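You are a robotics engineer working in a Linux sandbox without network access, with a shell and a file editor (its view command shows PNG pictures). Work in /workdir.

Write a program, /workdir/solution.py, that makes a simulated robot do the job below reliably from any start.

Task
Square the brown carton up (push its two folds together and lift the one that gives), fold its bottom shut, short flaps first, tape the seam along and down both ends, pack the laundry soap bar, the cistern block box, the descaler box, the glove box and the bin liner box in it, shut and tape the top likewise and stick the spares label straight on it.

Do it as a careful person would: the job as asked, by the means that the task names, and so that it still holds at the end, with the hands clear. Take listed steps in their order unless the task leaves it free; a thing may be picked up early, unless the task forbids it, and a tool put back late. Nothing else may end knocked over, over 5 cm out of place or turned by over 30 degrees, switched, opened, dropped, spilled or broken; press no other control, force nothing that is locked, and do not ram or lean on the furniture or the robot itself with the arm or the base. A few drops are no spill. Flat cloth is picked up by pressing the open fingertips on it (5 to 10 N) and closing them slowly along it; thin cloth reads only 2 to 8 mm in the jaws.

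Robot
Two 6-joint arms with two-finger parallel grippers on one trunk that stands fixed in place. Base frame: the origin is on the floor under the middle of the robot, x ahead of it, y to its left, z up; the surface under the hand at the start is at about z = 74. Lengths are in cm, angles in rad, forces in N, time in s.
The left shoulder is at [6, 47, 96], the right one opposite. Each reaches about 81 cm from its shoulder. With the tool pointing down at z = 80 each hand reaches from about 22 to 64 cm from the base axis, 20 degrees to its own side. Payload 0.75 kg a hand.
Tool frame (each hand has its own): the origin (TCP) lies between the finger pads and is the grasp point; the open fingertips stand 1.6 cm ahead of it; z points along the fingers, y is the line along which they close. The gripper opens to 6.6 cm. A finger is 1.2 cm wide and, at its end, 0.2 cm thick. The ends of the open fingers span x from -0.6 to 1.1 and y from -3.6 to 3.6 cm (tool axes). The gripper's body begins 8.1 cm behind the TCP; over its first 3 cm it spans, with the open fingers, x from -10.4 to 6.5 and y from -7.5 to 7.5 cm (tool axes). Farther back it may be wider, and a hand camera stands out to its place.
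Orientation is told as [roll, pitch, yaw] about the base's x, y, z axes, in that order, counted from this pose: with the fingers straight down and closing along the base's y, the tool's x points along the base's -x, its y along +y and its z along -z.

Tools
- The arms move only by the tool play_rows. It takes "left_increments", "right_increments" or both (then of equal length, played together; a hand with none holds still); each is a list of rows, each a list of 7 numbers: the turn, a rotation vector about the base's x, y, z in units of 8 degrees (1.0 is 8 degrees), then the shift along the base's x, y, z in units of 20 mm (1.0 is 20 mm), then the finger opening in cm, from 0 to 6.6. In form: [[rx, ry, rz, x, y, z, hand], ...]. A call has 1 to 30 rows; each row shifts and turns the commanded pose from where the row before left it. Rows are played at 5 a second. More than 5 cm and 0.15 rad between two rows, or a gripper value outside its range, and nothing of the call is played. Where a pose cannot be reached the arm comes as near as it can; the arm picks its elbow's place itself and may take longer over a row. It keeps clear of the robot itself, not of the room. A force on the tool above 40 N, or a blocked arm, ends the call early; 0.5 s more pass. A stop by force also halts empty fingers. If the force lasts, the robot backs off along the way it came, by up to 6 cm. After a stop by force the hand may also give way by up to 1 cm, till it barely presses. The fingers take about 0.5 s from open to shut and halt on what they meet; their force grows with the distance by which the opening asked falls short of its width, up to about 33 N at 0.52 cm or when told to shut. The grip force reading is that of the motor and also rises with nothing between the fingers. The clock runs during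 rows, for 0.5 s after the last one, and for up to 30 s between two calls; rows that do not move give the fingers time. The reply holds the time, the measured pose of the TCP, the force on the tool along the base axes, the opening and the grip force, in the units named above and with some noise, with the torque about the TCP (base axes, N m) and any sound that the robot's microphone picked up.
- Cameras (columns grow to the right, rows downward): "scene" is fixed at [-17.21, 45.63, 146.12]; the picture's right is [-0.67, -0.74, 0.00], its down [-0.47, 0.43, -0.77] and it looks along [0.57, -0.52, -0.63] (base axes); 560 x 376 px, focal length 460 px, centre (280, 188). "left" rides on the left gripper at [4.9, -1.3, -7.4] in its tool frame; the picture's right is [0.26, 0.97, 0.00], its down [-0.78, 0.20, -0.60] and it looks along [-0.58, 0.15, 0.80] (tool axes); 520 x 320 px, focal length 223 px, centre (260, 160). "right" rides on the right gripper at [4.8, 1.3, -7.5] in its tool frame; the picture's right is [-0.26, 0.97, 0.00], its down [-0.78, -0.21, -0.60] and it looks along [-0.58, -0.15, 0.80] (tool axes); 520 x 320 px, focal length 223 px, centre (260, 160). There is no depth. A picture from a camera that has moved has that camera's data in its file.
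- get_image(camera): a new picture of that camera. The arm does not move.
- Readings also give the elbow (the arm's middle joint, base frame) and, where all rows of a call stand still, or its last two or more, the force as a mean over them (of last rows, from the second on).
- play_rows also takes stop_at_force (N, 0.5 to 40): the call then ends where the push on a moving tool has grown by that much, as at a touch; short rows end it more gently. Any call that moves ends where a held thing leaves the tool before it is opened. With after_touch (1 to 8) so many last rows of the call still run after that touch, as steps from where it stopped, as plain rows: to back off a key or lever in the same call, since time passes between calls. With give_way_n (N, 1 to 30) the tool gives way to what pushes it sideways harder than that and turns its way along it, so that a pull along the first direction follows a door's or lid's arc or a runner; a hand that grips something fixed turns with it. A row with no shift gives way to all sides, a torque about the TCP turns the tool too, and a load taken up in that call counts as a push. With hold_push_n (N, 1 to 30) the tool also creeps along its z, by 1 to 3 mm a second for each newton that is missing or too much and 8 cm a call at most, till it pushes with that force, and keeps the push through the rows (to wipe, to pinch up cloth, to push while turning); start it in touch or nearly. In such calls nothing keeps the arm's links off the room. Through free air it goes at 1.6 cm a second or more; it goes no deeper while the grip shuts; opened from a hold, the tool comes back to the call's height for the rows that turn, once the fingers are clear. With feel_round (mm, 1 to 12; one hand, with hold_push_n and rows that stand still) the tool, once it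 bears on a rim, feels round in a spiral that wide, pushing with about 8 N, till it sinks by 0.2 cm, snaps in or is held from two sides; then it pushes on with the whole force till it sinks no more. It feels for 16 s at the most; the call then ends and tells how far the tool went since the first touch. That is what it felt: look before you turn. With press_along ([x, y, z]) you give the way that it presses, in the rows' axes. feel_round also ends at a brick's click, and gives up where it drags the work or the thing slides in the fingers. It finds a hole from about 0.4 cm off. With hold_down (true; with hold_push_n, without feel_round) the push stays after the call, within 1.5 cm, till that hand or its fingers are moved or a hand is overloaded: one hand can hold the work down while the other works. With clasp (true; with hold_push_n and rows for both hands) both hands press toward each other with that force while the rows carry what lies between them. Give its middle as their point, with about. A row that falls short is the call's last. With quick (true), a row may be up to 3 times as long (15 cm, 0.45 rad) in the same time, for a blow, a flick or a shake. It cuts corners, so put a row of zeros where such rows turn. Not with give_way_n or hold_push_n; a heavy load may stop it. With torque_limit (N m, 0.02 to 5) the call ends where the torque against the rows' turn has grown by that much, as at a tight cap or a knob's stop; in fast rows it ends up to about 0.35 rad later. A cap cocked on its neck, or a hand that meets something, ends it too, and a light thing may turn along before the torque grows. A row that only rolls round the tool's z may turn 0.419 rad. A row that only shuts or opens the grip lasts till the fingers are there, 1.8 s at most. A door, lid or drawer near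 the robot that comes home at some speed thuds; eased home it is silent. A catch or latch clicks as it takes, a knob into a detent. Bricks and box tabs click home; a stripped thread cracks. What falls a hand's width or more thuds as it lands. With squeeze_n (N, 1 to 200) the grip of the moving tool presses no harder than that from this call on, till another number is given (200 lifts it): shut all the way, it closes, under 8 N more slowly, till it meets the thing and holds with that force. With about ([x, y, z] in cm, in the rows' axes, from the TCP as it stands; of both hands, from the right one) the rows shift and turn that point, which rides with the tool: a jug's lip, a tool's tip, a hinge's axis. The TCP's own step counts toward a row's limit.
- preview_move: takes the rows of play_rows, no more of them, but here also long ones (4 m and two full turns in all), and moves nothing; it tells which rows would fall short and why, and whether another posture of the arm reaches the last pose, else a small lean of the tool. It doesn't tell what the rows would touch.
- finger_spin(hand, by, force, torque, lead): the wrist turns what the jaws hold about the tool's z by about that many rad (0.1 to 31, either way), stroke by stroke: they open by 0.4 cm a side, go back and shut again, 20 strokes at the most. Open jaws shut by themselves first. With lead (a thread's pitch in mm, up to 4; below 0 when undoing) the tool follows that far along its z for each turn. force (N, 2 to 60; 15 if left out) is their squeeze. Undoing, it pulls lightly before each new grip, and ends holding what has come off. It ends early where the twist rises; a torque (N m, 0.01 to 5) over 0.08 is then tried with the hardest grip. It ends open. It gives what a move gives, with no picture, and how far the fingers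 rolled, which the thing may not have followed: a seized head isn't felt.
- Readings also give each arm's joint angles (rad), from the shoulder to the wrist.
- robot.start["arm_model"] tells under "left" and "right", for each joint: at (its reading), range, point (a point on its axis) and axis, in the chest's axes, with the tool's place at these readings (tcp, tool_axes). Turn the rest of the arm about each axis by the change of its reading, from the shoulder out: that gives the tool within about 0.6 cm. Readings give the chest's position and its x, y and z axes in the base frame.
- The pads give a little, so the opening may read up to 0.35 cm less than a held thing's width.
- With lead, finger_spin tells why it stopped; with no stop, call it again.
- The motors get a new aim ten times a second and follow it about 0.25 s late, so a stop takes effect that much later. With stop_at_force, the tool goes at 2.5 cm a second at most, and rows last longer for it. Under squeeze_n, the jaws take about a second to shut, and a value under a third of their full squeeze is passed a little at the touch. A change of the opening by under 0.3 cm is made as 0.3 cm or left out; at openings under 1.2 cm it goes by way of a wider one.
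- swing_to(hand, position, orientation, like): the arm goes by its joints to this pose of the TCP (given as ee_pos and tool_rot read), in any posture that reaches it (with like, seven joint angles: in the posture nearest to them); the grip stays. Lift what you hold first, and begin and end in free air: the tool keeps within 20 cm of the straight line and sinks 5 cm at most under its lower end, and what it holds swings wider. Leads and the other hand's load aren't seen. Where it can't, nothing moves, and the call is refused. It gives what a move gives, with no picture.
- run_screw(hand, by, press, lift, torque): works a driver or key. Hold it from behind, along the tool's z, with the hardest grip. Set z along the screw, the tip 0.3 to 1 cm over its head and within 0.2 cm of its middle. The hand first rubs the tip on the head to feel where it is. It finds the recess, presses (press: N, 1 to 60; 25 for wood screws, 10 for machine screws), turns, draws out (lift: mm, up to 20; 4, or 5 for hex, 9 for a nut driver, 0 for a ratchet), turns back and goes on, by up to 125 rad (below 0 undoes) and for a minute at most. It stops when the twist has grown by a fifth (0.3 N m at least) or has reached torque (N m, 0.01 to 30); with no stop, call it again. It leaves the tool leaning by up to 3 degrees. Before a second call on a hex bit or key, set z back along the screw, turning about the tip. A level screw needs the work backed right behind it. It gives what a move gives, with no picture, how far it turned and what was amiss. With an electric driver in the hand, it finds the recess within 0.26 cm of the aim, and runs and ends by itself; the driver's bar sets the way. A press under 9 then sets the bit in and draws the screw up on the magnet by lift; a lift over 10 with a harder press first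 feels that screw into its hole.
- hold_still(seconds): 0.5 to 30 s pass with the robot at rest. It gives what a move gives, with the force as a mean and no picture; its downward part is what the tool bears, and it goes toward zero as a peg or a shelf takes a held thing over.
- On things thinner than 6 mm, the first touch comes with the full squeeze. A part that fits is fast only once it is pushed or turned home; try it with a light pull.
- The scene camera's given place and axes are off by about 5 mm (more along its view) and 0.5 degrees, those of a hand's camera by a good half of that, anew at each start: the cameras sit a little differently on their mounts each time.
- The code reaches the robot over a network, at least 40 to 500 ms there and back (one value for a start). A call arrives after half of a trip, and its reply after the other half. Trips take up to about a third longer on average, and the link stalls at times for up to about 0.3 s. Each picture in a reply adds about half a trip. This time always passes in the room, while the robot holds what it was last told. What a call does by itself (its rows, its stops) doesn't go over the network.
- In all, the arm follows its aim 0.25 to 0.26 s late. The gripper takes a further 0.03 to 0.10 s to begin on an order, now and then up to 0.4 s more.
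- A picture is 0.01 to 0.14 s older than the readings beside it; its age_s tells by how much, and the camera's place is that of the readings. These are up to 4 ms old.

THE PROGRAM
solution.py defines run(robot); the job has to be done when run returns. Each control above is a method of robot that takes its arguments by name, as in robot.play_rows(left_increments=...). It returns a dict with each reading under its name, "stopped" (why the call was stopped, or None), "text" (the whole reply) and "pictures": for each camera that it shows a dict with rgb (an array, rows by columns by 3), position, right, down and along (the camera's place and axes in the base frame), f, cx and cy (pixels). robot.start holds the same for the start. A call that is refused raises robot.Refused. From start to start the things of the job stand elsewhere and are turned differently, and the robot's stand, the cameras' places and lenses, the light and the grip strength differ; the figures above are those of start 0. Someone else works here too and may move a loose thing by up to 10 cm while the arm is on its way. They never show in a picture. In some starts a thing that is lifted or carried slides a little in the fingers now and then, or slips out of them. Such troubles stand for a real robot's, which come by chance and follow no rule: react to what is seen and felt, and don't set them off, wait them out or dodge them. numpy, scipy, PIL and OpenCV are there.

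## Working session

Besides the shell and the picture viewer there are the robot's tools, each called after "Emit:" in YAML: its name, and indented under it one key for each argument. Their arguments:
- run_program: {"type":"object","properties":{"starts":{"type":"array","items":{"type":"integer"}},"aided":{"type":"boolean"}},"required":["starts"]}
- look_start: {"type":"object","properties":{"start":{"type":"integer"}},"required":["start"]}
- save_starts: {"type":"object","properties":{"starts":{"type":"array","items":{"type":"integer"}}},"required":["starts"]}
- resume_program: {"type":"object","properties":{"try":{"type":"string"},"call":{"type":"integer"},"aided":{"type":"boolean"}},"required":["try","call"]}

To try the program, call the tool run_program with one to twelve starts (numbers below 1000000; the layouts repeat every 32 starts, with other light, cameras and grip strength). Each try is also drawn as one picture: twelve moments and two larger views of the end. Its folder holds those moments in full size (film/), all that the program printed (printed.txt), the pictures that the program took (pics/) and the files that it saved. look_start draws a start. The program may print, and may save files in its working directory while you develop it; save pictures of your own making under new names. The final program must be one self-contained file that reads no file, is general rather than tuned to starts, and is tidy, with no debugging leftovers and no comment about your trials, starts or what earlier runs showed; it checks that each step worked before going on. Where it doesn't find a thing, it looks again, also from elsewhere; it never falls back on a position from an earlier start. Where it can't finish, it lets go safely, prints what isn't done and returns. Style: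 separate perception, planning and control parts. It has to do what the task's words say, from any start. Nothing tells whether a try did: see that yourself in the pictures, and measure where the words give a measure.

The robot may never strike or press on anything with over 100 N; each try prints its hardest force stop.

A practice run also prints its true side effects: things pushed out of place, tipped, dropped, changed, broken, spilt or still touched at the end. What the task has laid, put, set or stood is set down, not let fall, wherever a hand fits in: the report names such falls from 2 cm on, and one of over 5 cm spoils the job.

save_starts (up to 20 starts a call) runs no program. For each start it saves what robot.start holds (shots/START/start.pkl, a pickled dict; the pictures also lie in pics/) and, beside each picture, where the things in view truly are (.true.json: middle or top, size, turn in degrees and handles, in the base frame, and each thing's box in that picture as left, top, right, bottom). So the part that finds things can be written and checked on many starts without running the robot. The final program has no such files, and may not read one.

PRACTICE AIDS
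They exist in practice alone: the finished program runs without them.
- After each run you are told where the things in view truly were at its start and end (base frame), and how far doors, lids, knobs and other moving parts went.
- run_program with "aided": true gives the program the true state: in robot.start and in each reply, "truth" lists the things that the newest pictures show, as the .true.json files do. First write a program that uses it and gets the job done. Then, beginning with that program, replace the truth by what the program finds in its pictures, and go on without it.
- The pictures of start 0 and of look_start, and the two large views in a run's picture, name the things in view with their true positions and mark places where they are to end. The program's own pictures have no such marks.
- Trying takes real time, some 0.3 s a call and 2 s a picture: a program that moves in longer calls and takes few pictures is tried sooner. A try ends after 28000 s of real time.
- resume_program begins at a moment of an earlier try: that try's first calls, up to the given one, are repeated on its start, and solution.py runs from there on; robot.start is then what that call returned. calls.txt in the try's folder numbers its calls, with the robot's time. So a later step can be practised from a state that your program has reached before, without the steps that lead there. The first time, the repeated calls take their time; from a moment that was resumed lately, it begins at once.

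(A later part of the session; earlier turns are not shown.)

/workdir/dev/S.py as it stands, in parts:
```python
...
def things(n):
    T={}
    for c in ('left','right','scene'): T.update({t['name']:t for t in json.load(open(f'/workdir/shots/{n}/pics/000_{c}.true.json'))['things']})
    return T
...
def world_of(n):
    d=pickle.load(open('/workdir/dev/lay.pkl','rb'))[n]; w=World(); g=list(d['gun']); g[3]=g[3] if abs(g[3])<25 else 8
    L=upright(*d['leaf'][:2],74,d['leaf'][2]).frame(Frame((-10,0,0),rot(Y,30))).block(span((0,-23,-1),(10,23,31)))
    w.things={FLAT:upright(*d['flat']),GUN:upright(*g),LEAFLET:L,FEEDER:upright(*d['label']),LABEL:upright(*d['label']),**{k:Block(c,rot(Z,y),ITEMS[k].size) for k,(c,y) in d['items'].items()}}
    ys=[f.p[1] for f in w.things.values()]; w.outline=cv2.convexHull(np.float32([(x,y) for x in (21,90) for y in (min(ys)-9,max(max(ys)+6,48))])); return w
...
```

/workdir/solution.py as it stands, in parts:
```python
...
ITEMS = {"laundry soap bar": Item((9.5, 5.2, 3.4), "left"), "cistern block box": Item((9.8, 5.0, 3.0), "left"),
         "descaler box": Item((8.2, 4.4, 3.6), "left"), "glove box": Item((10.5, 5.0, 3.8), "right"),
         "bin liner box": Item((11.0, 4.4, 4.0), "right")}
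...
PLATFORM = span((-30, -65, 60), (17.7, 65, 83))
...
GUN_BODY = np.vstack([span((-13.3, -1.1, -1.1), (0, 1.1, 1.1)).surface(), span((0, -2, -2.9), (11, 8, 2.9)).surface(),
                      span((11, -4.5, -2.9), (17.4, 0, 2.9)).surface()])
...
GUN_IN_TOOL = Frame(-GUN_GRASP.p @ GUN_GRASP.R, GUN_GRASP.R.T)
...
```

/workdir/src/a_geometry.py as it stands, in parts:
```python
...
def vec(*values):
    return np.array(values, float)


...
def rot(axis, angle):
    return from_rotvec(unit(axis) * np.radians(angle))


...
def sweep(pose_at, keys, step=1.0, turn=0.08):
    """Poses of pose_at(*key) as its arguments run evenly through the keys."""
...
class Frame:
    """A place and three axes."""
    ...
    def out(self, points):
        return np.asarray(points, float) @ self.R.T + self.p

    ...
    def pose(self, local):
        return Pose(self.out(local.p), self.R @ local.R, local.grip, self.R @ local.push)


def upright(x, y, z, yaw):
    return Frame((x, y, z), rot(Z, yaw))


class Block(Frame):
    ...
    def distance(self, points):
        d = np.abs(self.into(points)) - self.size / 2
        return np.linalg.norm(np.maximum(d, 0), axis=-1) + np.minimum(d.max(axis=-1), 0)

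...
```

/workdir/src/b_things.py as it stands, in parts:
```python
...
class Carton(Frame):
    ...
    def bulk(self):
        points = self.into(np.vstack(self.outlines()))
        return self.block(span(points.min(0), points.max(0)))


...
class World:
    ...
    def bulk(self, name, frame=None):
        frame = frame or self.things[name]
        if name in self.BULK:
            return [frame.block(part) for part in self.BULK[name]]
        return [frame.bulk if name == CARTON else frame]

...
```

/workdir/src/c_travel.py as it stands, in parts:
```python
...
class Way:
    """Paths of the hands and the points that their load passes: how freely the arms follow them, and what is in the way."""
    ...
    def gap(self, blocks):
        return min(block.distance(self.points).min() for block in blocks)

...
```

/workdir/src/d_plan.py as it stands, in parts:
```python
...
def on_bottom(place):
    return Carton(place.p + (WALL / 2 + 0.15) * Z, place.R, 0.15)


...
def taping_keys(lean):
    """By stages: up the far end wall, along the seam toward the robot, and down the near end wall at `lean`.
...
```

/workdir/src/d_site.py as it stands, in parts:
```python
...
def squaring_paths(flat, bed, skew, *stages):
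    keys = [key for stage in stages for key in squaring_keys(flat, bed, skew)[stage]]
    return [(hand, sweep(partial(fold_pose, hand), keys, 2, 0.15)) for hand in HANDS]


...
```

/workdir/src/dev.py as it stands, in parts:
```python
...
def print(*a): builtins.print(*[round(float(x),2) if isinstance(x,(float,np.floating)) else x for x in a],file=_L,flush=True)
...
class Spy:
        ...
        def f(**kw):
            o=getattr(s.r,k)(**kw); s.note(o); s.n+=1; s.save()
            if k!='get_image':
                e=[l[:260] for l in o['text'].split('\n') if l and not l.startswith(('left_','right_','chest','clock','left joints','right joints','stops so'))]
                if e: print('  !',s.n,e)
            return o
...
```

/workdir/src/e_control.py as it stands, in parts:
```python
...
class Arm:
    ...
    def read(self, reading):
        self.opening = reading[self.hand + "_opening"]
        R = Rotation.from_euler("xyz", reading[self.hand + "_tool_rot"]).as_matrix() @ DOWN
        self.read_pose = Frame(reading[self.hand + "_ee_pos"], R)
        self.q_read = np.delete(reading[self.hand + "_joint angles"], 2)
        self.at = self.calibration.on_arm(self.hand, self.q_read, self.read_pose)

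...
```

```bash
cd /workdir; cat src/dev.py src/devend.py src/exp.py dev/b dev/S.py dev/plantest.py dev/mklay.py dev/l dev/v dev/dry
```

```text
# ---- dev ----
import builtins, pickle, time, sys
np.set_printoptions(precision=2,suppress=True,linewidth=200)
_L=open('log.txt','w')
def print(*a): builtins.print(*[round(float(x),2) if isinstance(x,(float,np.floating)) else x for x in a],file=_L,flush=True)
_S=open('replies.pkl','wb')
import io,base64,zlib
class _P(pickle.Pickler):
    def persistent_id(s,o):
        if isinstance(o,type) and o.__module__==Frame.__module__: return o.__name__
        if isinstance(o,Spy): return '_spy'
class _U(pickle.Unpickler):
    def persistent_load(s,n): return globals()[n]
_K=open('states.pkl','wb')
class Spy:
    def __init__(s,r):
        global _spy; _spy=s; s.r=r; s.start=r.start; s.Refused=r.Refused; s.T={}; s.n=FROM; s.job=None; s.note(r.start)
    def save(s):
        f=io.BytesIO(); _P(f).dump((s.job,s.T)); pickle.dump((s.n,zlib.compress(f.getvalue(),1)),_K); _K.flush()
    def note(s,o):
        s.new={t['name']:t for t in o.get('truth') or []}; s.T.update(s.new)
        pickle.dump({k:v for k,v in o.items() if k!='pictures'},_S); _S.flush()
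    def __getattr__(s,k):
        def f(**kw):
            o=getattr(s.r,k)(**kw); s.note(o); s.n+=1; s.save()
            if k!='get_image':
                e=[l[:260] for l in o['text'].split('\n') if l and not l.startswith(('left_','right_','chest','clock','left joints','right joints','stops so'))]
                if e: print('  !',s.n,e)
            return o
        return f
def cs(r,tag=''):
    T=r.new; c=T.get('brown carton',{})
    print(f'  C{r.n}',tag,c.get('centre'),c.get('yaw'),c.get('tilt'),' '.join(''.join(w[0] for w in n.split()[2:4])+f"={t['now']:.0f}" for n,t in sorted(T.items(),key=lambda a:a[0].split()[3:]+a[0].split()) if 'now' in t and abs(t['now'])>2.5 and abs(t['now']-90)>2.5*('wall' in n) and 'right wall' not in n))
def st(b,tag=''):
    cs(b.robot,f"{tag} "+' '.join(f"{h[0]}{b.arm[h].give.round(1)}" for h in HANDS))
def pic(r,*cams):
    for c in cams or ('scene',): o=r.get_image(camera=c)
    return o['pictures'][c]
def stand(r):
    N={}
    for c in ('scene','left','right'):
        pic(r,c); N.update(r.new)
        if 'brown carton' in N or 'brown carton inside' in N: break
    th=([90+(N['brown carton'+k]['now']-90)*s for k,s in((' left wall',1),(' right wall',1),(' back wall',-1)) if 'brown carton'+k in N]+[90])[0]
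    t=N.get('brown carton') or N['brown carton inside']; p=t.get('top') or t['centre']; sg=1 if p[2]>85 else -1
    e2=rot(Z,t['yaw']+sg*th)@X-('top' in t)*rot(Z,t['yaw']+sg*90)@X
    return Frame(vec(*p[:2],93 if sg>0 else 85)+8.7*e2,rot(Z,wrap(t['yaw'],180))),sg*(th-90)
class TW:
    table=74
    def __init__(s,r): s.r=r; s.carton=None
    @property
    def things(s): return {**({'carton':s.carton} if s.carton else {}),**{n:Block(t['centre'],rot(Z,t['yaw']),t['size']) for n,t in s.r.T.items() if 'tilt' in t and 'carton' not in n}}
    def obstacles(s,ignore=()): return [b for n,b in s.things.items() if n not in ignore]
def begin(robot):
    C=Calibration(); C.offset={'right':np.radians([-.99,-.12,.15,3.49,-.5,-.76]),'left':np.radians([-1.54,-.11,-.39,4.38,2.31,-3.63])}; C.foot={'right':vec(-.09,-.36,.03),'left':vec(.37,.17,-.05)}
    r=Spy(robot); w=TW(r); b=Body(r,w,C); pic(r); return r,w,b
def gun_true(r,b):
    """gun frame in the tool frame, from truth"""
    g=r.new['red tape gun']; T=b.arm['right'].at; h=T.into(g['handles'][0]); d=T.into(g['centre'])-h
    a=np.degrees(np.arctan2(d[2],d[0])); Rg=rot(Y,-a)@(rot(Z,180)@DOWN).T; F=Frame(h+Rg@vec(7.25,0,0),Rg); print('  G',F.out(ROLLER)-GUN_IN_TOOL.out(ROLLER),a,d[1])
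    return F
def gun_lying(r):
    g=r.T['red tape gun']; R=rot(Z,g['yaw']); return Frame(g['handles'][0]+R@vec(7.25,0,0),R)
def roller_true(r,b,F):
    g=r.new.get('red tape gun')
    if not g: return None
    w=b.arm['right'].at.R[:,2]*-1; h=vec(*g['handles'][0]); d=unit(g['centre']-h); w=unit(w-d*(w@d)); u=rot(w,-10.3)@d; v=np.cross(w,u)
    ul=F.R.T@u; return F.into(h+23.45*u-3.3*v).round(1),round(float(np.degrees(np.arctan2(ul[0],-ul[2]))))
class TJ(Job):
    def note(s,tag=''): pic(s.robot); st(s.body,str(tag))
    def find_flat(s):
        t=s.robot.T['brown carton']; R=rot(Z,t['yaw']); return Frame(vec(*t['centre'][:2],74)+8.5*R[:,0],R)
    def find_gun(s):
        s.body.travel('right',[Pose(vec(36,-55,94),DOWN,6.6)]); pic(s.robot,'right'); return gun_lying(s.robot)
    def find_item(s,n): pic(s.robot,'scene',ITEMS[n].hand); return s.world.things[n]
    def where(s,n): pic(s.robot,ITEMS[n].hand); t=s.robot.T[n]; return f"{s.floor.into(t['centre']).round(1)} {t['yaw']} {t['tilt']}"
    def gun_in_hand(s): return GUN_IN_TOOL
    def find_tube(s):
        F,sh=stand(s.robot); F.shear=sh; up=F.p[2]>90; F.p[2]=93 if up else 84.75
        s.world.carton=Block(vec(*F.p[:2],74+(F.p[2]+8.5-74)/2),F.R,(25+17*abs(sind(sh)),17.8,F.p[2]+8.5-74)); print('  tube',F.p,F.yaw,sh); return F
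def job(robot):
    if STATE:
        r=Spy(robot); J,r.T=_U(io.BytesIO(zlib.decompress(base64.b64decode(STATE)))).load(); r.job=J; J.body.wait(.5); return r,J.world,J.body,J
    r,w,b=begin(robot); r.job=TJ(r,w,b); return r,w,b,r.job
def corners(r,b):
    g=lambda n:(lambda t:None if t is None else vec(*t['centre']))(r.new.get('brown carton'+n))
    F,K,L,R=g(''),g(' back wall'),g(' left wall'),g(' right wall')
    M=(F+K)/2 if F is not None and K is not None else (L+R)/2 if L is not None and R is not None else None
    if M is None or (F is None and K is None) or (L is None and R is None): return ''
    A=(F if F is not None else 2*M-K)+(L if L is not None else 2*M-R)-M
    return f" A{(b.arm['left'].at.into(A)-1.6*Z).round(1)} C{(b.arm['right'].at.into(2*M-A)-1.6*Z).round(1)}"
def lab(r,b,tag=''):
    pic(r,'left','scene'); print(r.n,tag,[(n[7:],t['centre'],t['yaw'],t['tilt']) for n,t in r.T.items() if 'spares' in n],b.arm['left'].opening,b.arm['left'].give.round(1),b.arm['right'].give.round(1))
def look(b,hand,eye,target):
    for s in (0,30,-30,60,-60,90,-90,130,-130,180):
        try: b.travel(hand,[gaze(hand,vec(*eye),target,s)]); return pic(b.robot,hand)
        except Failure: pass
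    print('no look',eye)
def gunner(J,k0):
    r,b,F,H=J.robot,J.body,J.F,J.H; a=b.arm['right']; last=[k0]; P=lambda *k: F.pose(roller_pose(J.H,*k))
    def go(*K,**o):
      for k in K:
        k=(*k,0,0)[:5]; b.follow({'right':sweep(P,[last[0],k],.4,.05)},**o); last[0]=k; pic(r); t=roller_true(r,b,F); print(r.n,k,F.into(a.at.out(a.contact)).round(1),*(t or ()),a.opening,b.reply['right_moment'][1],r.T['brown carton back wall']['centre'])
    return go

_run=run
def run(robot):
    import traceback
    try: _run(robot)
    except Exception as e: print('EXC',repr(e),[(f.name,f.lineno) for f in traceback.extract_tb(e.__traceback__)[1:]])
def run(robot):
    r=Spy(robot); w=TW(r); b=Body(r,w,Calibration()); V=[]
    w.obstacles=lambda ig:[span((15,-80,60),(90,80,84)),span((60,-55,60),(90,12,102))]
    J=Job(r,w,b)
    for h in HANDS: J.rest(h)
    V.append(b.picture('scene'))
    for h in HANDS:
        for p in survey_poses(h):
            try: b.travel(h,[p])
            except Failure as e: print(h,p.p,e); continue
            V.append(b.picture(h))
        J.rest(h)
    pickle.dump(([(v.name,v.q,dict(right=v.given.R[:,0],down=v.given.R[:,1],along=v.given.R[:,2],position=v.given.p,rgb=v.rgb,f=v.f,cx=v.centre[0]+.5,cy=v.centre[1]+.5)) for v in V],r.T),open('views.pkl','wb'))
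#!/bin/bash
# b [k] [RUN CALL]
rm -f /workdir/v/a.png
cd /workdir; if [ "$1" = k ]; then shift; else cat > src/exp.py; fi
python3 - $1 $2 > /tmp/state.py <<'P'
import sys,glob,pickle,base64
st=None; n=int(sys.argv[2]) if len(sys.argv)>2 else 0
if n:
    try:
        f=open(sorted(glob.glob(f'runs/{sys.argv[1]}*'))[0]+'/states.pkl','rb')
        while st is None:
            k,s=pickle.load(f)
            if k==n: st=base64.b64encode(s).decode()
    except (OSError,EOFError): print('no state',file=sys.stderr)
print(f'\nFROM={n}; STATE={st!r}')
P
cat src/[a-f]*_*.py /tmp/state.py src/dev.py src/exp.py src/devend.py > solution.py
import glob,pickle,time,sys,json,os
exec(''.join(open(f).read() for f in sorted(glob.glob('/workdir/src/[a-f]*_*.py'))))
np.set_printoptions(precision=2,suppress=True,linewidth=200)
def things(n):
    T={}
    for c in ('left','right','scene'): T.update({t['name']:t for t in json.load(open(f'/workdir/shots/{n}/pics/000_{c}.true.json'))['things']})
    return T
def flat_of(n):
    t=things(n)['brown carton inside']; R=rot(Z,t['yaw']); return Frame(vec(*t['top'][:2],74)+R@vec(8.5,4.8,0),R)
def replies(run):
    f=open(sorted(glob.glob(f'/workdir/runs/{run}*'))[-1]+'/replies.pkl','rb'); Rs=[]
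    try:
        while 1: Rs.append({**(Rs[-1] if Rs else {}),**pickle.load(f)})
    except EOFError: return Rs
def cal10():
    C=Calibration(); C.offset={'right':np.radians([-.99,-.12,.15,3.49,-.5,-.76]),'left':np.radians([-1.54,-.11,-.39,4.38,2.31,-3.63])}; C.foot={'right':vec(-.09,-.36,.03),'left':vec(.37,.17,-.05)}; return C
def run_view(run,name,C=None):
    from PIL import Image
    f=sorted(glob.glob(f'/workdir/runs/{run}*'))[-1]+'/pics/'+name; j=json.load(open(f+'.json')); j['rgb']=np.array(Image.open(f+'.png').convert('RGB')); cam=name.split('_')[1]; q=None
    if cam!='scene':
        def d(r):
            R=Rotation.from_euler('xyz',r[cam+'_tool_rot']).as_matrix()@DOWN; return np.linalg.norm(R@camera_mount(cam).p+r[cam+'_ee_pos']-j['position'])
        q=np.delete(min(replies(run),key=d)[cam+'_joint angles'],2)
    v=View(cam,j,q); return C.correct(v) if C else v
def rectify(v,o,u,w,nu,nw,s=20):
    g=np.mgrid[0:nw*s,0:nu*s]/s; P=o+g[1][...,None]*u+g[0][...,None]*w; m=v.project(P).astype(np.float32); return cv2.remap(v.rgb,m[...,0],m[...,1],cv2.INTER_LINEAR)
def show(ims,cols=3,sc=1,names=None):
    sys.path.insert(0,'/workdir/dev'); from mont import mont; from PIL import Image
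    mont([Image.fromarray(np.ascontiguousarray(i)) for i in ims],'/workdir/v/a.png',cols,sc,names or ['']*len(ims))
COL={'laundry soap bar':(230,200,0),'cistern block box':(0,80,220),'descaler box':(0,160,60),'glove box':(240,100,160),'bin liner box':(130,60,190),'label feeder':(60,60,60),'spares label':(170,170,170),'red tape gun':(220,0,0)}
def blocks_of(n):
    T=things(n); B={k:Block(t['centre'],rot(Z,t['yaw']),t['size']) for k,t in T.items() if 'tilt' in t and 'brown carton' not in k}
    if 'label feeder' not in B and 'spares label' in B: l=B['spares label']; B['label feeder']=Block(l.out((0,2.5,-3.75)),l.R,(12,11.8,7.5))
    return B
def top_map(B,s=3):
    im=np.full((70*s,130*s,3),255,np.uint8); px=lambda P:np.round(np.c_[(55-P[:,1])*s,(85-P[:,0])*s]).astype(np.int32)
    for x in range(20,85,10): cv2.line(im,(0,(85-x)*s),(130*s,(85-x)*s),(225,225,225) if x!=40 else (190,190,190))
    for y in range(-70,55,10): cv2.line(im,((55-y)*s,0),((55-y)*s,70*s),(225,225,225) if y else (190,190,190))
    for k,b in B.items():
        P=px(b.out(np.array([(1,1,0),(1,-1,0),(-1,-1,0),(-1,1,0)])*b.size/2))
        cv2.fillPoly(im,[P],COL[k]) if k in COL else cv2.polylines(im,[P],True,(150,90,30) if 'flat' in k else (0,0,0))
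    return im,px
class W0:
    table=74
    def __init__(s,n): s.things=blocks_of(n)
def start_views(n):
    s=pickle.load(open(f'/workdir/shots/{n}/start.pkl','rb'))
    return {c:View(c,p,None if c=='scene' else np.delete(s[c+'_joint angles'],2)) for c,p in s['pictures'].items()}
def survey(s):
    """calibrated survey views, truth, calibration, track points"""
    f=sorted(glob.glob(f'/workdir/runs/*_start{s}/views.pkl'))[-1]; D,T=pickle.load(open(f,'rb')); V=[View(n,p,q) for n,q,p in D]
    hid={h:finger_mask([v for v in V if v.name==h]) for h in HANDS}
    if not os.path.exists(f+'.cal'):
        t=time.time(); C,n,tr,miss=calibrate(V,hid); print(s,n,'t',round(time.time()-t,1),'median miss',np.median(miss).round(2),np.bincount(tr.owner[miss<1]))
        for h in HANDS: print('  ',h,np.degrees(C.offset[h]),C.foot[h],C.mount[h].p)
        pickle.dump(({k:(m.p,m.R) for k,m in C.mount.items()},C.foot,C.offset,tr.points[np.unique(tr.track[miss<1])]),open(f+'.cal','wb'))
    m,foot,off,pts=pickle.load(open(f+'.cal','rb')); C=Calibration(); C.mount={k:Frame(*a) for k,a in m.items()}; C.foot,C.offset=foot,off
    for v in V: v.hidden=hid.get(v.name)
    return [C.correct(v) for v in V],T,C,pts
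SURV=sorted({int(f.split('start')[1].split('/')[0]) for f in glob.glob('/workdir/runs/*/views.pkl')})
def balanced(V):
    W={c:table_colour([v for v in V if v.name==c]) for c in {v.name for v in V}}
    return [v.balance(W[v.name]) for v in V]
def true_frames(T):
    F={n:Block(T[n]['centre'],rot(Z,T[n]['yaw']),T[n]['size']) for n in ITEMS}
    t=T['brown carton inside']; R=rot(Z,t['yaw']); F['flat']=Frame(vec(*t['top'][:2],74)+R@vec(8.5,4.8,0),R)
    t=T['red tape gun']; R=rot(Z,t['yaw']); F['gun']=Frame(t['handles'][0]+R@vec(7.25,0,0),R)
    t=T['spares label']; F['label']=upright(*t['centre'],t['yaw']+90); return F
def overlay(fit,views=None,col=(0,0,255)):
    ims=[]
    for v in views or fit.views:
        im=v.rgb.copy()
        for c,O in fit.shape(v.p,*fit.values).items():
            for o in O:
                if v.into(o)[:,2].min()>1: cv2.polylines(im,[cv2.convexHull(np.int32(16*v.project(o)))],True,col,1,cv2.LINE_AA,4)
        ims.append(im if v.name=='scene' else im[::-1,::-1])
    return ims
def world_of(n):
    d=pickle.load(open('/workdir/dev/lay.pkl','rb'))[n]; w=World(); g=list(d['gun']); g[3]=g[3] if abs(g[3])<25 else 8
    L=upright(*d['leaf'][:2],74,d['leaf'][2]).frame(Frame((-10,0,0),rot(Y,30))).block(span((0,-23,-1),(10,23,31)))
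    w.things={FLAT:upright(*d['flat']),GUN:upright(*g),LEAFLET:L,FEEDER:upright(*d['label']),LABEL:upright(*d['label']),**{k:Block(c,rot(Z,y),ITEMS[k].size) for k,(c,y) in d['items'].items()}}
    ys=[f.p[1] for f in w.things.values()]; w.outline=cv2.convexHull(np.float32([(x,y) for x in (21,90) for y in (min(ys)-9,max(max(ys)+6,48))])); return w
def world_map(w,extra=(),s=3):
    im=np.full((75*s,135*s,3),255,np.uint8); px=lambda P:np.round(np.c_[(58-P[:,1])*s,(85-P[:,0])*s]).astype(np.int32)
    for P,c in extra:
        for p in px(P[P[:,2]<78.5]): cv2.circle(im,p.tolist(),0,c)
    for k in w.things:
        for b in w.bulk(k):
            H=cv2.convexHull(px(b.surface(50))); cv2.fillPoly(im,[H],COL[k]) if k in COL else cv2.polylines(im,[H],True,(150,90,30) if k==FLAT else (200,0,0) if k==GUN else (0,0,0))
    return im
exec(open('/workdir/dev/S.py').read())
ims=[];nm=[]
for n in (list(map(int,sys.argv[1:])) or range(32)):
    w=world_of(n); t0=time.time(); o=[]; im0=world_map(w); R=[]
    def park(name,depth=0):
        grip,way,c=plan_grip(w,name,w.things[name],ANY_GRIP)
        for b in way.blocked_by(w):
            if depth<2: park(b,depth+1)
        try: s=plan_parking(w,name,grip,R+[]); o.append(f'{name[:3]}{grip[:2] if any(grip[:2]) else ""}{f"!{c:.1f}" if c>.05 else ""}>{np.linalg.norm(s.p-w.things[name].p):.0f}'); w.things[name]=s
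        except Failure as e: o.append('FAIL '+name)
    def clear(*ways):
        R.extend(ways)
        for way in ways:
            for b in way.blocked_by(w): park(b)
    R.append(gun_way(w.things[GUN]))
    skew,way,c=plan_opening(w,w.things[FLAT])
    if c>FEASIBLE:
        g,sw,c2=plan_sliding(w); o.append(f'slide({c:.1f}) {g.p[:2]} {c2:.1f}'); clear(sw); w.things[FLAT]=g; skew,way,c=plan_opening(w,g); R.pop()
    P1=carton_place(w,35,1); bed,bw,cb=plan_bed(w,skew,P1)
    o.append(f'sk{skew} {c-.5*len(way.blocked_by(w)):.1f} bed({bed.p[0]:.0f},{bed.p[1]:.0f},{bed.yaw:.0f}) {cb-.5*len(bw.blocked_by(w)):.1f} y{P1.p[1]:.0f}')
    clear(way,bw,R[0]); im=world_map(w,[(r.points,(255,200,120)) for r in R])
    del w.things[FLAT]; K=tipping_keys(upturned(P1).rim,upright(41,P1.p[1],74,1)); tw=Way([(h,sweep(partial(clasp_pose,h),sum(K.values(),[]))) for h in HANDS])
    P3=carton_place(w,39.5,-3); st=[on_bottom(P3).rim.pose(p) for p in sweep(partial(roller_pose,GUN_IN_TOOL),sum(taping_keys(64).values(),[]))]
    tp=Way([('right',st),('left',long_flap_path(on_bottom(P3).rim,'left',*long_flap_keys('left'))),('right',long_flap_path(on_bottom(P3).rim,'right','draw','crease','hold'))],[Frame(*p[:2]).out(GUN_IN_TOOL.out(GUN_BODY)) for p in st])
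    for tag,x in (('gun',R[0]),('tip',tw),('top',tp)):
        if x.cost(w)>.05: o.append(f'{tag}:{x.cost(w):.1f}'+','.join(f'{k[:7]}{x.gap(w.bulk(k)):.1f}' for k in w.things if k not in x.ignore and x.gap(w.bulk(k))<1.3 and (tag!='top' or k not in ITEMS)))
    w.things[CARTON]=on_bottom(carton_place(w,33.3,-3)); R[1:]=[]; o.append('|')
    for name in ITEMS:
        if plan_grip(w,name,w.things[name],packing_grips(name))[2]>.4: park(name)
        del w.things[name]
    print(n,f't{time.time()-t0:.0f}',*o); ims+=[im0,im]; nm+=[str(n)]*2
if len(ims)<=24: show(ims,4,1,nm)
exec(open('/workdir/dev/S.py').read())
DB={}
for n in range(32):
    T=things(n)
    for f in sorted(glob.glob('/workdir/runs/*/replies.pkl')):
        d=f.split('/')[-2]
        if int(d.split('start')[1].split('_')[0])%32!=n or int(d[:3])<40 or len(d.split('_'))>2: continue
        h=open(f,'rb')
        try:
            for k in range(60):
                for t in pickle.load(h).get('truth') or []:
                    if t['name'] in('red tape gun','carton leaflet'): T.setdefault(t['name'],t)
        except Exception: pass
    if n in SURV: T.update(survey(n)[1])
    f=flat_of(n); src='T'
    if 'red tape gun' in T: t=T['red tape gun']; R=rot(Z,t['yaw']); g=Frame(t['handles'][0]+R@vec(7.25,0,0),R)
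    else:
        g=find_gun(balanced([start_views(n)['scene']])); src='v'
        if g is None or g.p[1]>-35: g=upright(f.p[0]+5,f.p[1]-42,76.9,0); src='?'
    t=T.get('carton leaflet'); L=(*t['centre'][:2],t['yaw']+90) if t else (max(f.p[0]+30,71),f.p[1],0)
    t=T['spares label']
    DB[n]=dict(flat=(*f.p,f.yaw),gun=(*g.p,g.yaw),leaf=L,label=(*t['centre'],t['yaw']+90),items={k:(T[k]['centre'],T[k]['yaw']) for k in ITEMS})
    print(n,vec(*f.p[:2],f.yaw).round(),src,vec(*g.p[:2],g.yaw).round(),vec(*L).round() if 'carton leaflet' in T else '',end='; ')
pickle.dump(DB,open('/workdir/dev/lay.pkl','wb'))
#!/bin/bash
d=$(ls -d /workdir/runs/* | sort -V | tail -1); echo $d $(tail -1 $d/calls.txt); sed "s/ None None None//; s/bb=90 //; s/fb=90 //; s/lb=90 //; s/rb=90 //; s/np.float64//g; s/array//g" $d/log.txt | cut -c1-${1:-200}
#!/usr/bin/env python3
"""v [cols] [scale] [slice] : montage of the pictures of the newest run (hand pictures turned upright)"""
import sys,glob,os,json
sys.path.insert(0,'/workdir/dev')
from mont import mont
from PIL import Image
run=os.environ.get('RUN')
run=sorted(glob.glob(f'/workdir/runs/{run}*'))[-1] if run else max(glob.glob('/workdir/runs/*'),key=lambda d:int(os.path.basename(d).split('_')[0]))
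f=sorted([x for x in glob.glob(run+'/pics/*.png') if '/000_' not in x],key=lambda x:int(os.path.basename(x).split('_')[0]))
cols=int(sys.argv[1]) if len(sys.argv)>1 else 3; sc=float(sys.argv[2]) if len(sys.argv)>2 else 1
if len(sys.argv)>3:
    a=sys.argv[3]
    if ':' in a: f=eval('f['+a+']')
    elif a.isalpha(): f=[x for x in f if a in os.path.basename(x)]
    elif '-' in a: lo,hi=map(int,a.split('-')); f=[x for x in f if lo<=int(os.path.basename(x).split('_')[0])<=hi]
    else: f=[x for x in f if int(os.path.basename(x).split('_')[0]) in eval('['+a+']')]
ims=[]
for x in f:
    i=Image.open(x).convert('RGB')
    j=x[:-4]+'.json'
    if os.path.exists(j) and json.load(open(j))['down'][2]>0: i=i.rotate(180)
    ims.append(i)
print(run,len(f))
mont(ims,'/workdir/v/a.png',cols,sc,[os.path.basename(x) for x in f])
#!/usr/bin/env python3
"""dry RUN K : run solution.py on an ideal robot from the K-th reply of that run (-1 = last), truth frozen"""
import sys,os,glob,pickle,runpy,numpy as np
from scipy.spatial.transform import Rotation as Ro
f=open(sorted(glob.glob(f'/workdir/runs/{sys.argv[1]}*'))[-1]+'/replies.pkl','rb'); Rs=[]
try:
    while 1: Rs.append(pickle.load(f))
except EOFError: pass
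k=int(sys.argv[2]); Rs=Rs[:k+1] if k>=0 else Rs; o={}; T={}
for x in Rs: o.update(x); T.update({t['name']:t for t in x.get('truth') or []})
o['truth']=list(T.values()); o['text']=''; o['stopped']=None
os.makedirs('/tmp/dry',exist_ok=True); os.chdir('/tmp/dry'); S=runpy.run_path('/workdir/solution.py')
class R:
    start=dict(o); Refused=RuntimeError
    def play_rows(s,**kw):
        for h in('left','right'):
            for r in kw.get(h+'_increments',[]):
                r=np.array(r); M=Ro.from_rotvec(np.radians(r[:3]*8))*Ro.from_euler('xyz',o[h+'_tool_rot']); o[h+'_tool_rot']=M.as_euler('xyz'); o[h+'_ee_pos']=o[h+'_ee_pos']+2*r[3:6]; o[h+'_opening']=r[6]
                Q=S['postures'](h,S['Pose'](o[h+'_ee_pos'],M.as_matrix()@S['DOWN'],0)); q=np.delete(o[h+'_joint angles'],2)
                if Q: o[h+'_joint angles']=np.insert(min(Q,key=lambda n:abs(n-q).sum()),2,0)
        return dict(o)
    def get_image(s,camera): return dict(truth=o['truth'],pictures={camera:None})
    def swing_to(s,hand,position,orientation,like):
        o[hand+'_ee_pos']=np.array(position); o[hand+'_tool_rot']=orientation; o[hand+'_joint angles']=like; return dict(o)
    def hold_still(s,**k): return dict(o)
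S['run'](R()); print(open('log.txt').read()[-int(sys.argv[3]) if len(sys.argv)>3 else -600:])
```

View /workdir/start0/pics/000_scene.png

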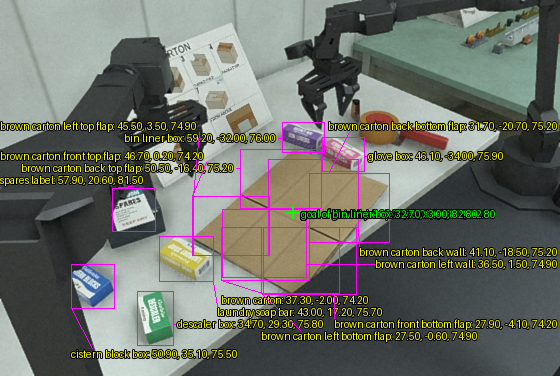

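```bash
cd /workdir; export OMP_NUM_THREADS=1 OPENBLAS_NUM_THREADS=1; (python3 dev/plantest.py $(seq 0 15) > /tmp/p1.txt 2>&1 &) ; python3 dev/plantest.py $(seq 16 31) > /tmp/p2.txt 2>&1; sleep 20; cat /tmp/p1.txt /tmp/p2.txt
```

```text
0 t1 sk0 0.0 bed(41,-15,-90) 0.0 y-6 glo>14 gun:inf top:7.0 | bin(0, 15)>5
1 t1 sk12 0.0 bed(41,-21,-90) 0.0 y-6 lau>28 bin>7 top:7.0 |
2 t1 sk12 0.0 bed(41,-13,-90) 0.0 y-6 lau(-2, 30)>16 gun:inf top:7.0 |
3 t1 sk-12 0.0 bed(41,-14,-90) 31.6 y-6 lau>11 gun:inf top:7.0 | cis>2
4 t2 slide(47.9) [ 38. -18.] 1.0 glo>10 bin>30 sk0 0.0 bed(41,-20,-90) 10.7 y-6 gun:0.3 top:7.0 | lau>0
5 t1 sk0 0.0 bed(41,-2,-90) 0.0 y-6 lau>8 gun:inf top:7.0 |
6 t1 sk12 0.0 bed(41,-13,-90) 0.0 y-6 lau>7 gun:inf top:7.0 | bin(2, -15)!2.9>3
7 t1 sk12 0.9 bed(41,-15,-90) 6.7 y-6 glo>11 gun:0.3 top:7.0 | des>1
8 t1 sk0 0.0 bed(41,-19,-90) 0.0 y-6 lau>22 glo>11 bin>11 gun:0.4 top:7.0 |
9 t1 sk-12 0.0 bed(41,-21,-90) 0.0 y-6 glo>12 gun:inf top:7.0 | des(-2, 0)>1
10 t1 sk0 0.1 bed(41,-23,-80) 1.9 y-6 bin(-2, 15)!4.9>18 cis>24 gun:0.3 top:7.0 | des>1
11 t2 slide(5.6) [ 35. -14.] 1.2 glo>29 bin>24 sk0 0.2 bed(41,-16,-90) 7.6 y-6 cis>3 gun:inf top:7.0 |
12 t2 slide(4.1) [ 35. -16.] 1.0 lau>19 glo>8 sk0 0.0 bed(38,-21,-90) 0.0 y-6 cis>11 top:7.0leaflet1.2 |
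13 t1 sk0 0.0 bed(41,-11,-90) 0.0 y-6 lau>17 glo>12 gun:inf top:7.0 | des>1
14 t1 sk12 0.0 bed(41,-15,-90) 0.0 y-6 lau>10 glo>7 gun:inf top:7.0 |
15 t1 sk-12 0.0 bed(41,-19,-90) 0.0 y-6 des>9 bin>9 top:7.0 |
16 t2 slide(inf) [ 41. -22.] 1.5 lau>19 glo>10 bin(-2, 30)!0.1>38 sk0 0.0 bed(41,-24,-80) 0.0 y-6 des>7 top:7.0 |
17 t2 slide(22.8) [ 35. -18.] 1.0 glo>31 bin>17 sk0 0.0 bed(41,-20,-90) 0.1 y-6 lau>24 gun:inf top:7.0 | des>0
18 t2 sk0 0.0 bed(41,-10,-90) 0.0 y-6 lau>17 glo>6 bin(-2, 30)!0.2>26 gun:inf top:7.0 |
19 t1 sk12 0.0 bed(41,-20,-90) 0.0 y-6 lau>18 bin(-2, 15)!2.2>4 gun:0.4 top:7.0 |
20 t2 sk-12 0.0 bed(41,-11,-90) 6.0 y-6 glo>5 gun:inf top:7.0 |
21 t1 sk0 0.0 bed(41,-14,-90) 0.0 y-6 glo>7 gun:inf top:7.0 | des>1
22 t1 sk0 0.0 bed(41,-5,-90) 0.0 y-6 lau>19 glo>8 gun:inf top:7.0 |
23 t2 slide(18.2) [ 38. -14.] 0.5 lau>9 sk0 0.0 bed(41,-22,-90) 0.0 y-6 des>7 top:7.0 |
24 t1 sk12 0.0 bed(41,-16,-90) 0.0 y-6 bin>7 gun:0.9 top:7.0 | des(-2, 15)!0.1>2
25 t2 slide(inf) [ 35. -16.] 1.5 lau(2, 0)>22 glo>24 bin>17 sk0 0.0 bed(41,-18,-80) 0.0 y-6 cis>2 gun:inf top:7.0 |
26 t1 sk0 0.0 bed(41,-22,-80) 0.0 y-6 lau>27 glo>4 top:7.0 | cis(-2, 15)!5.3>3
27 t1 sk12 0.0 bed(41,-10,-90) 6.0 y-6 cis>16 glo>11 gun:inf top:7.0 | des>1 bin(-2, 0)>2
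28 t1 sk12 0.0 bed(41,-23,-80) 0.0 y-6 bin>7 lau>6 top:7.0 | cis(-2, 0)>1
29 t1 sk0 0.0 bed(41,-18,-90) 0.0 y-6 lau>17 bin>23 top:7.0 |
30 t1 sk12 0.0 bed(41,-25,-80) 6.7 y-6 lau>23 bin(-2, 15)!3.3>17 gun:0.4 top:7.0 |
31 t2 slide(11.3) [ 41. -22.] 5.0 glo>11 sk12 0.0 bed(38,-24,-90) 0.0 y-8 top:7.0 | lau(-2, 30)!45.6>25 des>1
```

```bash
cd /workdir; export OMP_NUM_THREADS=1 OPENBLAS_NUM_THREADS=1; cat >> dev/S.py <<'E'
def why(w,x): return f'[f{x.freedom:.2f} h{x.headroom:.1f} '+' '.join(f'{k[:7]}{x.gap(B):.1f}' for k,B in [('plat',[PLATFORM])]+[(k,w.bulk(k)) for k in w.things if k not in x.ignore] if x.gap(B)<1.3)+']'
E
python3 - <<'E'
s=open('dev/plantest.py').read()
s=s.replace("""y{P1.p[1]:.0f}')""","""y{P1.p[1]:.0f}'+(why(w,bw) if cb>1.6 else ''))""")
s=s.replace("""{f"!{c:.1f}" if c>.05 else ""}""","""{f"!{c:.1f}"+why(w,way) if c>.05 else ""}""")
s=s.replace("""o.append(f'slide({c:.1f}) {g.p[:2]} {c2:.1f}')""","""o.append(f'slide({c:.1f}){why(w,way)} {g.p[:2]} {c2:.1f}{why(w,sw)}')""")
s=s.replace("""+','.join(f'{k[:7]}{x.gap(w.bulk(k)):.1f}' for k in w.things if k not in x.ignore and x.gap(w.bulk(k))<1.3 and (tag!='top' or k not in ITEMS)))""","+why(w,x))")
open('dev/plantest.py','w').write(s)
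E
python3 dev/plantest.py 3 4 7 11 20 27 30 10 31 26 6 19
```

```text
3 t1 sk-12 0.0 bed(41,-14,-90) 31.6 y-6[f0.31 h2.3 label f-1.5 label-0.2 laundry-0.8] lau>11 gun:inf[f0.00 h9.2 ] top:7.0[f0.40 h9.6 plat-0.0] | cis>2
4 t2 slide(47.9)[f0.04 h3.2 label f-2.1 glove b-0.5] [ 38. -18.] 1.0[f0.34 h3.7 glove b-1.3 bin lin-1.3] glo>10 bin>30 sk0 0.0 bed(41,-20,-90) 10.7 y-6[f0.20 h2.3 label f-0.3 label-0.1] gun:0.3[f0.12 h9.2 ] top:7.0[f0.40 h9.6 plat-0.0] | lau>0
7 t1 sk12 0.9 bed(41,-15,-90) 6.7 y-6[f0.31 h2.3 label f0.3 label0.0 laundry1.2] glo>11 gun:0.3[f0.12 h9.2 ] top:7.0[f0.40 h9.6 plat-0.0] | des>1
11 t2 slide(5.6)[f0.44 h3.7 label0.2 cistern0.4 glove b1.3 bin lin-0.3] [ 35. -14.] 1.2[f0.47 h3.7 tape gu1.2 label f1.1 cistern1.1 glove b0.9 bin lin-1.3] glo>29 bin>24 sk0 0.2 bed(41,-16,-90) 7.6 y-6[f0.28 h2.3 label f0.5 label-0.1 cistern0.6] cis>3 gun:inf[f-1.00 h9.2 plat0.8] top:7.0[f0.40 h9.6 plat-0.0] |
20 t2 sk-12 0.0 bed(41,-11,-90) 6.0 y-6[f0.37 h2.3 label f0.5 label0.1] glo>5 gun:inf[f0.02 h9.2 ] top:7.0[f0.40 h9.6 plat-0.0] |
27 t2 sk12 0.0 bed(41,-10,-90) 6.0 y-6[f0.38 h2.3 label0.1 cistern0.1] cis>16 glo>11 gun:inf[f0.02 h9.2 ] top:7.0[f0.40 h9.6 plat-0.0] | des>1 bin(-2, 0)>2
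30 t1 sk12 0.0 bed(41,-25,-80) 6.7 y-6[f0.15 h2.3 label0.0 laundry-0.6] lau>23 bin(-2, 15)!3.3[f0.27 h8.6 tape gu0.4]>17 gun:0.4[f0.11 h9.2 ] top:7.0[f0.40 h9.6 plat-0.0] |
10 t1 sk0 0.1 bed(41,-23,-80) 1.9 y-6[f0.21 h2.3 label f1.2 label0.6 cistern0.6] bin(-2, 15)!4.9[f0.34 h8.6 tape gu0.2]>18 cis>24 gun:0.3[f0.12 h9.2 ] top:7.0[f0.40 h9.6 plat-0.0] | des>1
31 t2 slide(11.3)[f0.16 h3.2 label f-0.3 label-0.1 bin lin-0.5] [ 41. -22.] 5.0[f0.16 h3.7 leaflet0.2 label f1.1 label0.5 glove b-1.3 bin lin1.2] glo>11 sk12 0.0 bed(38,-24,-90) 0.0 y-8 top:7.0[f0.39 h9.6 plat-0.0] | lau(-2, 30)!45.6[f0.59 h5.7 plat-2.1 carton-0.9]>25 des>1
26 t2 sk0 0.0 bed(41,-22,-80) 0.0 y-6 lau>27 glo>4 top:7.0[f0.40 h9.6 plat-0.0] | cis(-2, 15)!5.3[f0.37 h7.6 plat0.1]>3
6 t2 sk12 0.0 bed(41,-13,-90) 0.0 y-6 lau>7 gun:inf[f0.02 h9.2 ] top:7.0[f0.40 h9.6 plat-0.0] | bin(2, -15)!2.9[f0.15 h10.4 tape gu0.4]>3
19 t1 sk12 0.0 bed(41,-20,-90) 0.0 y-6 lau>18 bin(-2, 15)!2.2[f0.40 h8.6 tape gu0.6]>4 gun:0.4[f0.11 h9.2 ] top:7.0[f0.40 h9.6 plat-0.0] |
```

View /workdir/v/a.png

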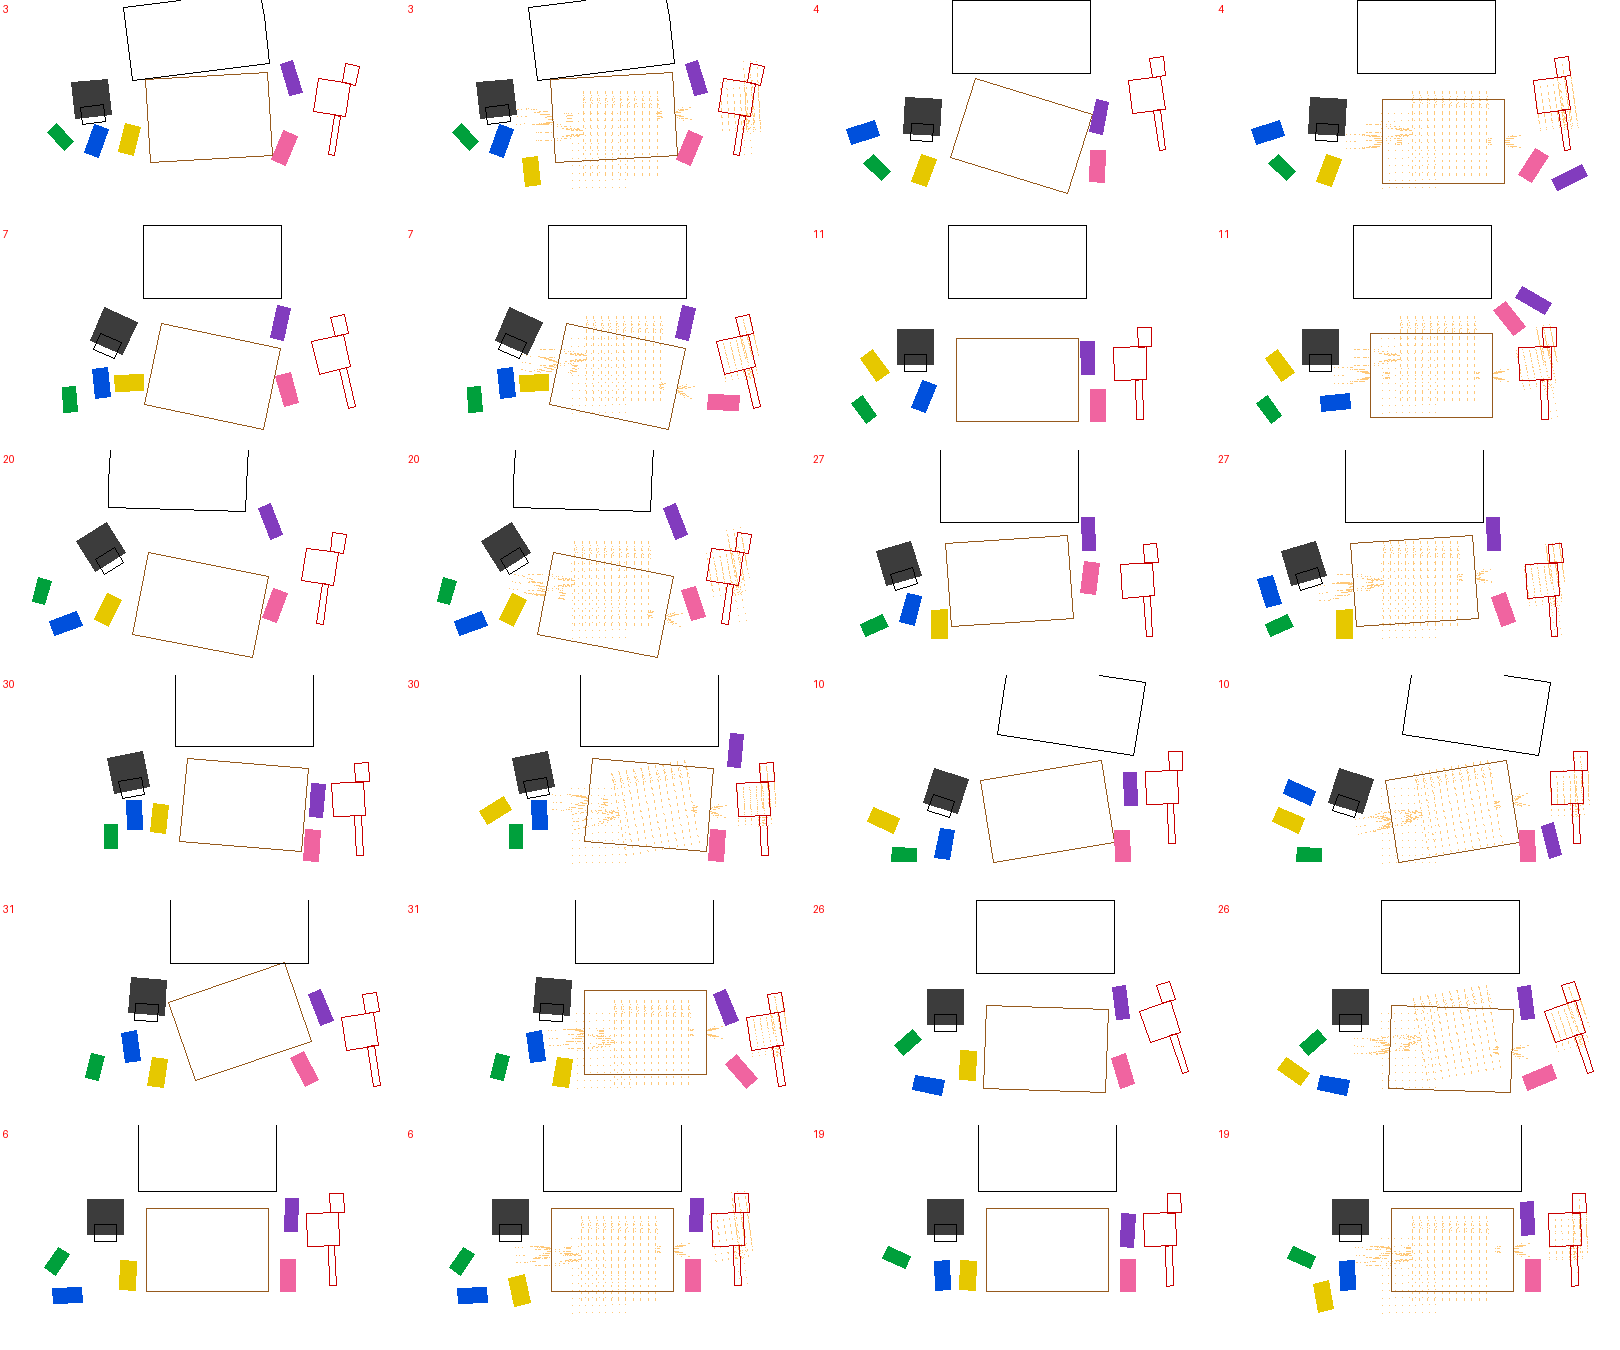

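```bash
cd /workdir; export OMP_NUM_THREADS=1 OPENBLAS_NUM_THREADS=1; cat > /tmp/t.py <<'E'
exec(open('/workdir/dev/S.py').read())
for x in (38,39.5,41,43):
  o=[]
  for lean in (55,60,64,68,72):
    P3=upright(x,-6.5,74,-3); st=[on_bottom(P3).rim.pose(p) for p in sweep(partial(roller_pose,GUN_IN_TOOL),sum(taping_keys(lean).values(),[]))]
    a=Way([('right',st)]); G=np.vstack([Frame(*p[:2]).out(GUN_IN_TOOL.out(GUN_BODY)) for p in st])
    o.append(f'{lean}: f{a.freedom:.2f} {a.gap([PLATFORM]):.1f} g{PLATFORM.distance(G).min():.1f}')
  print(x,*o,sep=' | ')
F=rot(Z,180)
for n in (3,4,7,11,20,27,30,10,31,0,5,8,12,17,23):
    w=world_of(n); f=w.things[FLAT]; o=[]
    for flip in (0,1):
      for sk in (0,-12,12):
        bed=upright(41,f.p[1]-2,74,-90); P=squaring_paths(f,bed,sk,'reach','touch','press','open','bend','lay','leave')[0][1]
        if flip: P=[p._replace(R=p.R@F) for p in P]
        x=Way([('left',P)]); o.append(f'f{x.freedom:.2f} {x.gap(w.bulk(FEEDER)+w.bulk(LABEL)):.1f} {x.gap([PLATFORM]):.0f}')
    print(n,vec(*f.p[:2],f.yaw).round(),*o,sep=' | ')
E
python3 /tmp/t.py
```

```text
38 | 55: f0.45 3.5 g-0.1 | 60: f0.45 2.0 g-0.5 | 64: f0.45 0.8 g-0.8 | 68: f0.45 -0.4 g-0.9 | 72: f0.39 -1.7 g-1.3
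39.5 | 55: f0.40 3.5 g0.3 | 60: f0.40 2.0 g0.1 | 64: f0.40 0.8 g-0.0 | 68: f0.40 -0.4 g-0.1 | 72: f0.39 -1.7 g-0.2
41 | 55: f0.34 3.5 g1.7 | 60: f0.34 2.0 g1.6 | 64: f0.34 0.8 g1.4 | 68: f0.34 -0.4 g1.3 | 72: f0.34 -1.7 g0.8
43 | 55: f0.24 3.5 g3.7 | 60: f0.24 2.0 g3.5 | 64: f0.24 0.8 g2.9 | 68: f0.24 -0.4 g2.2 | 72: f0.24 -1.7 g1.3
3 | [ 46. -12. -87.] | f0.33 -0.1 17 | f0.22 -1.5 17 | f0.32 0.2 17 | f0.09 -0.1 12 | f0.20 -1.5 12 | f-1.00 0.2 12
4 | [  40.  -12. -107.] | f0.24 -3.6 17 | f0.04 -3.4 17 | f0.32 -3.5 17 | f0.13 -3.6 12 | f0.04 -3.4 12 | f0.08 -3.5 12
7 | [  35.  -13. -102.] | f0.31 -1.3 14 | f0.29 -3.0 16 | f0.31 0.0 12 | f0.14 -1.3 10 | f0.21 -3.0 12 | f0.02 0.0 7
11 | [ 34. -11. -90.] | f0.34 0.2 9 | f0.34 -0.1 11 | f-1.00 0.4 7 | f0.12 -0.2 4 | f0.26 -0.1 7 | f-1.00 0.4 2
20 | [  33.   -9. -101.] | f0.37 1.4 13 | f0.37 0.1 15 | f0.33 2.2 11 | f0.17 1.0 9 | f0.22 0.1 12 | f0.06 2.0 6
27 | [ 41.  -8. -86.] | f0.38 -0.1 15 | f0.38 -2.0 17 | f0.22 0.1 13 | f0.12 -0.1 10 | f0.24 -2.0 12 | f-1.00 0.1 7
30 | [ 42. -23. -95.] | f-1.00 -0.1 17 | f-1.00 -1.7 17 | f0.05 0.0 17 | f-1.00 -0.1 12 | f-1.00 -1.7 12 | f-1.00 0.0 12
10 | [ 40. -21. -81.] | f0.12 0.6 11 | f0.12 -0.5 13 | f-1.00 1.0 9 | f-1.00 -0.2 6 | f0.12 -0.5 8 | f-1.00 0.5 3
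31 | [ 45. -22. -71.] | f-1.00 1.2 10 | f0.10 -0.3 12 | f-1.00 1.2 7 | f-1.00 1.2 5 | f0.10 0.5 8 | f-1.00 1.2 3
0 | [ 39. -10. -77.] | f0.30 2.7 8 | f0.35 2.7 10 | f-1.00 2.7 6 | f0.04 6.5 3 | f0.26 6.5 6 | f0.04 6.5 1
5 | [ 38.   0. -94.] | f0.48 1.8 16 | f0.48 0.5 17 | f0.29 3.0 14 | f0.21 1.7 11 | f0.23 1.3 12 | f0.15 3.4 8
8 | [ 31. -17. -87.] | f0.23 4.0 6 | f0.23 3.2 7 | f-1.00 4.0 4 | f0.03 4.0 1 | f0.23 4.0 4 | f-1.00 4.0 -1
12 | [  38.  -16. -103.] | f0.23 -1.4 17 | f0.04 -3.0 17 | f0.24 -0.1 17 | f0.11 -1.4 12 | f0.04 -3.0 12 | f0.00 -0.1 12
17 | [ 39. -12. -92.] | f0.32 -3.1 15 | f0.32 -3.2 17 | f0.28 -1.6 13 | f0.12 -3.1 11 | f0.22 -3.2 12 | f-1.00 -1.6 8
23 | [  40.  -17. -101.] | f0.19 -3.2 17 | f-1.00 -3.2 17 | f0.22 -1.6 17 | f0.10 -3.2 12 | f-1.00 -3.2 12 | f-1.00 -1.6 12
```

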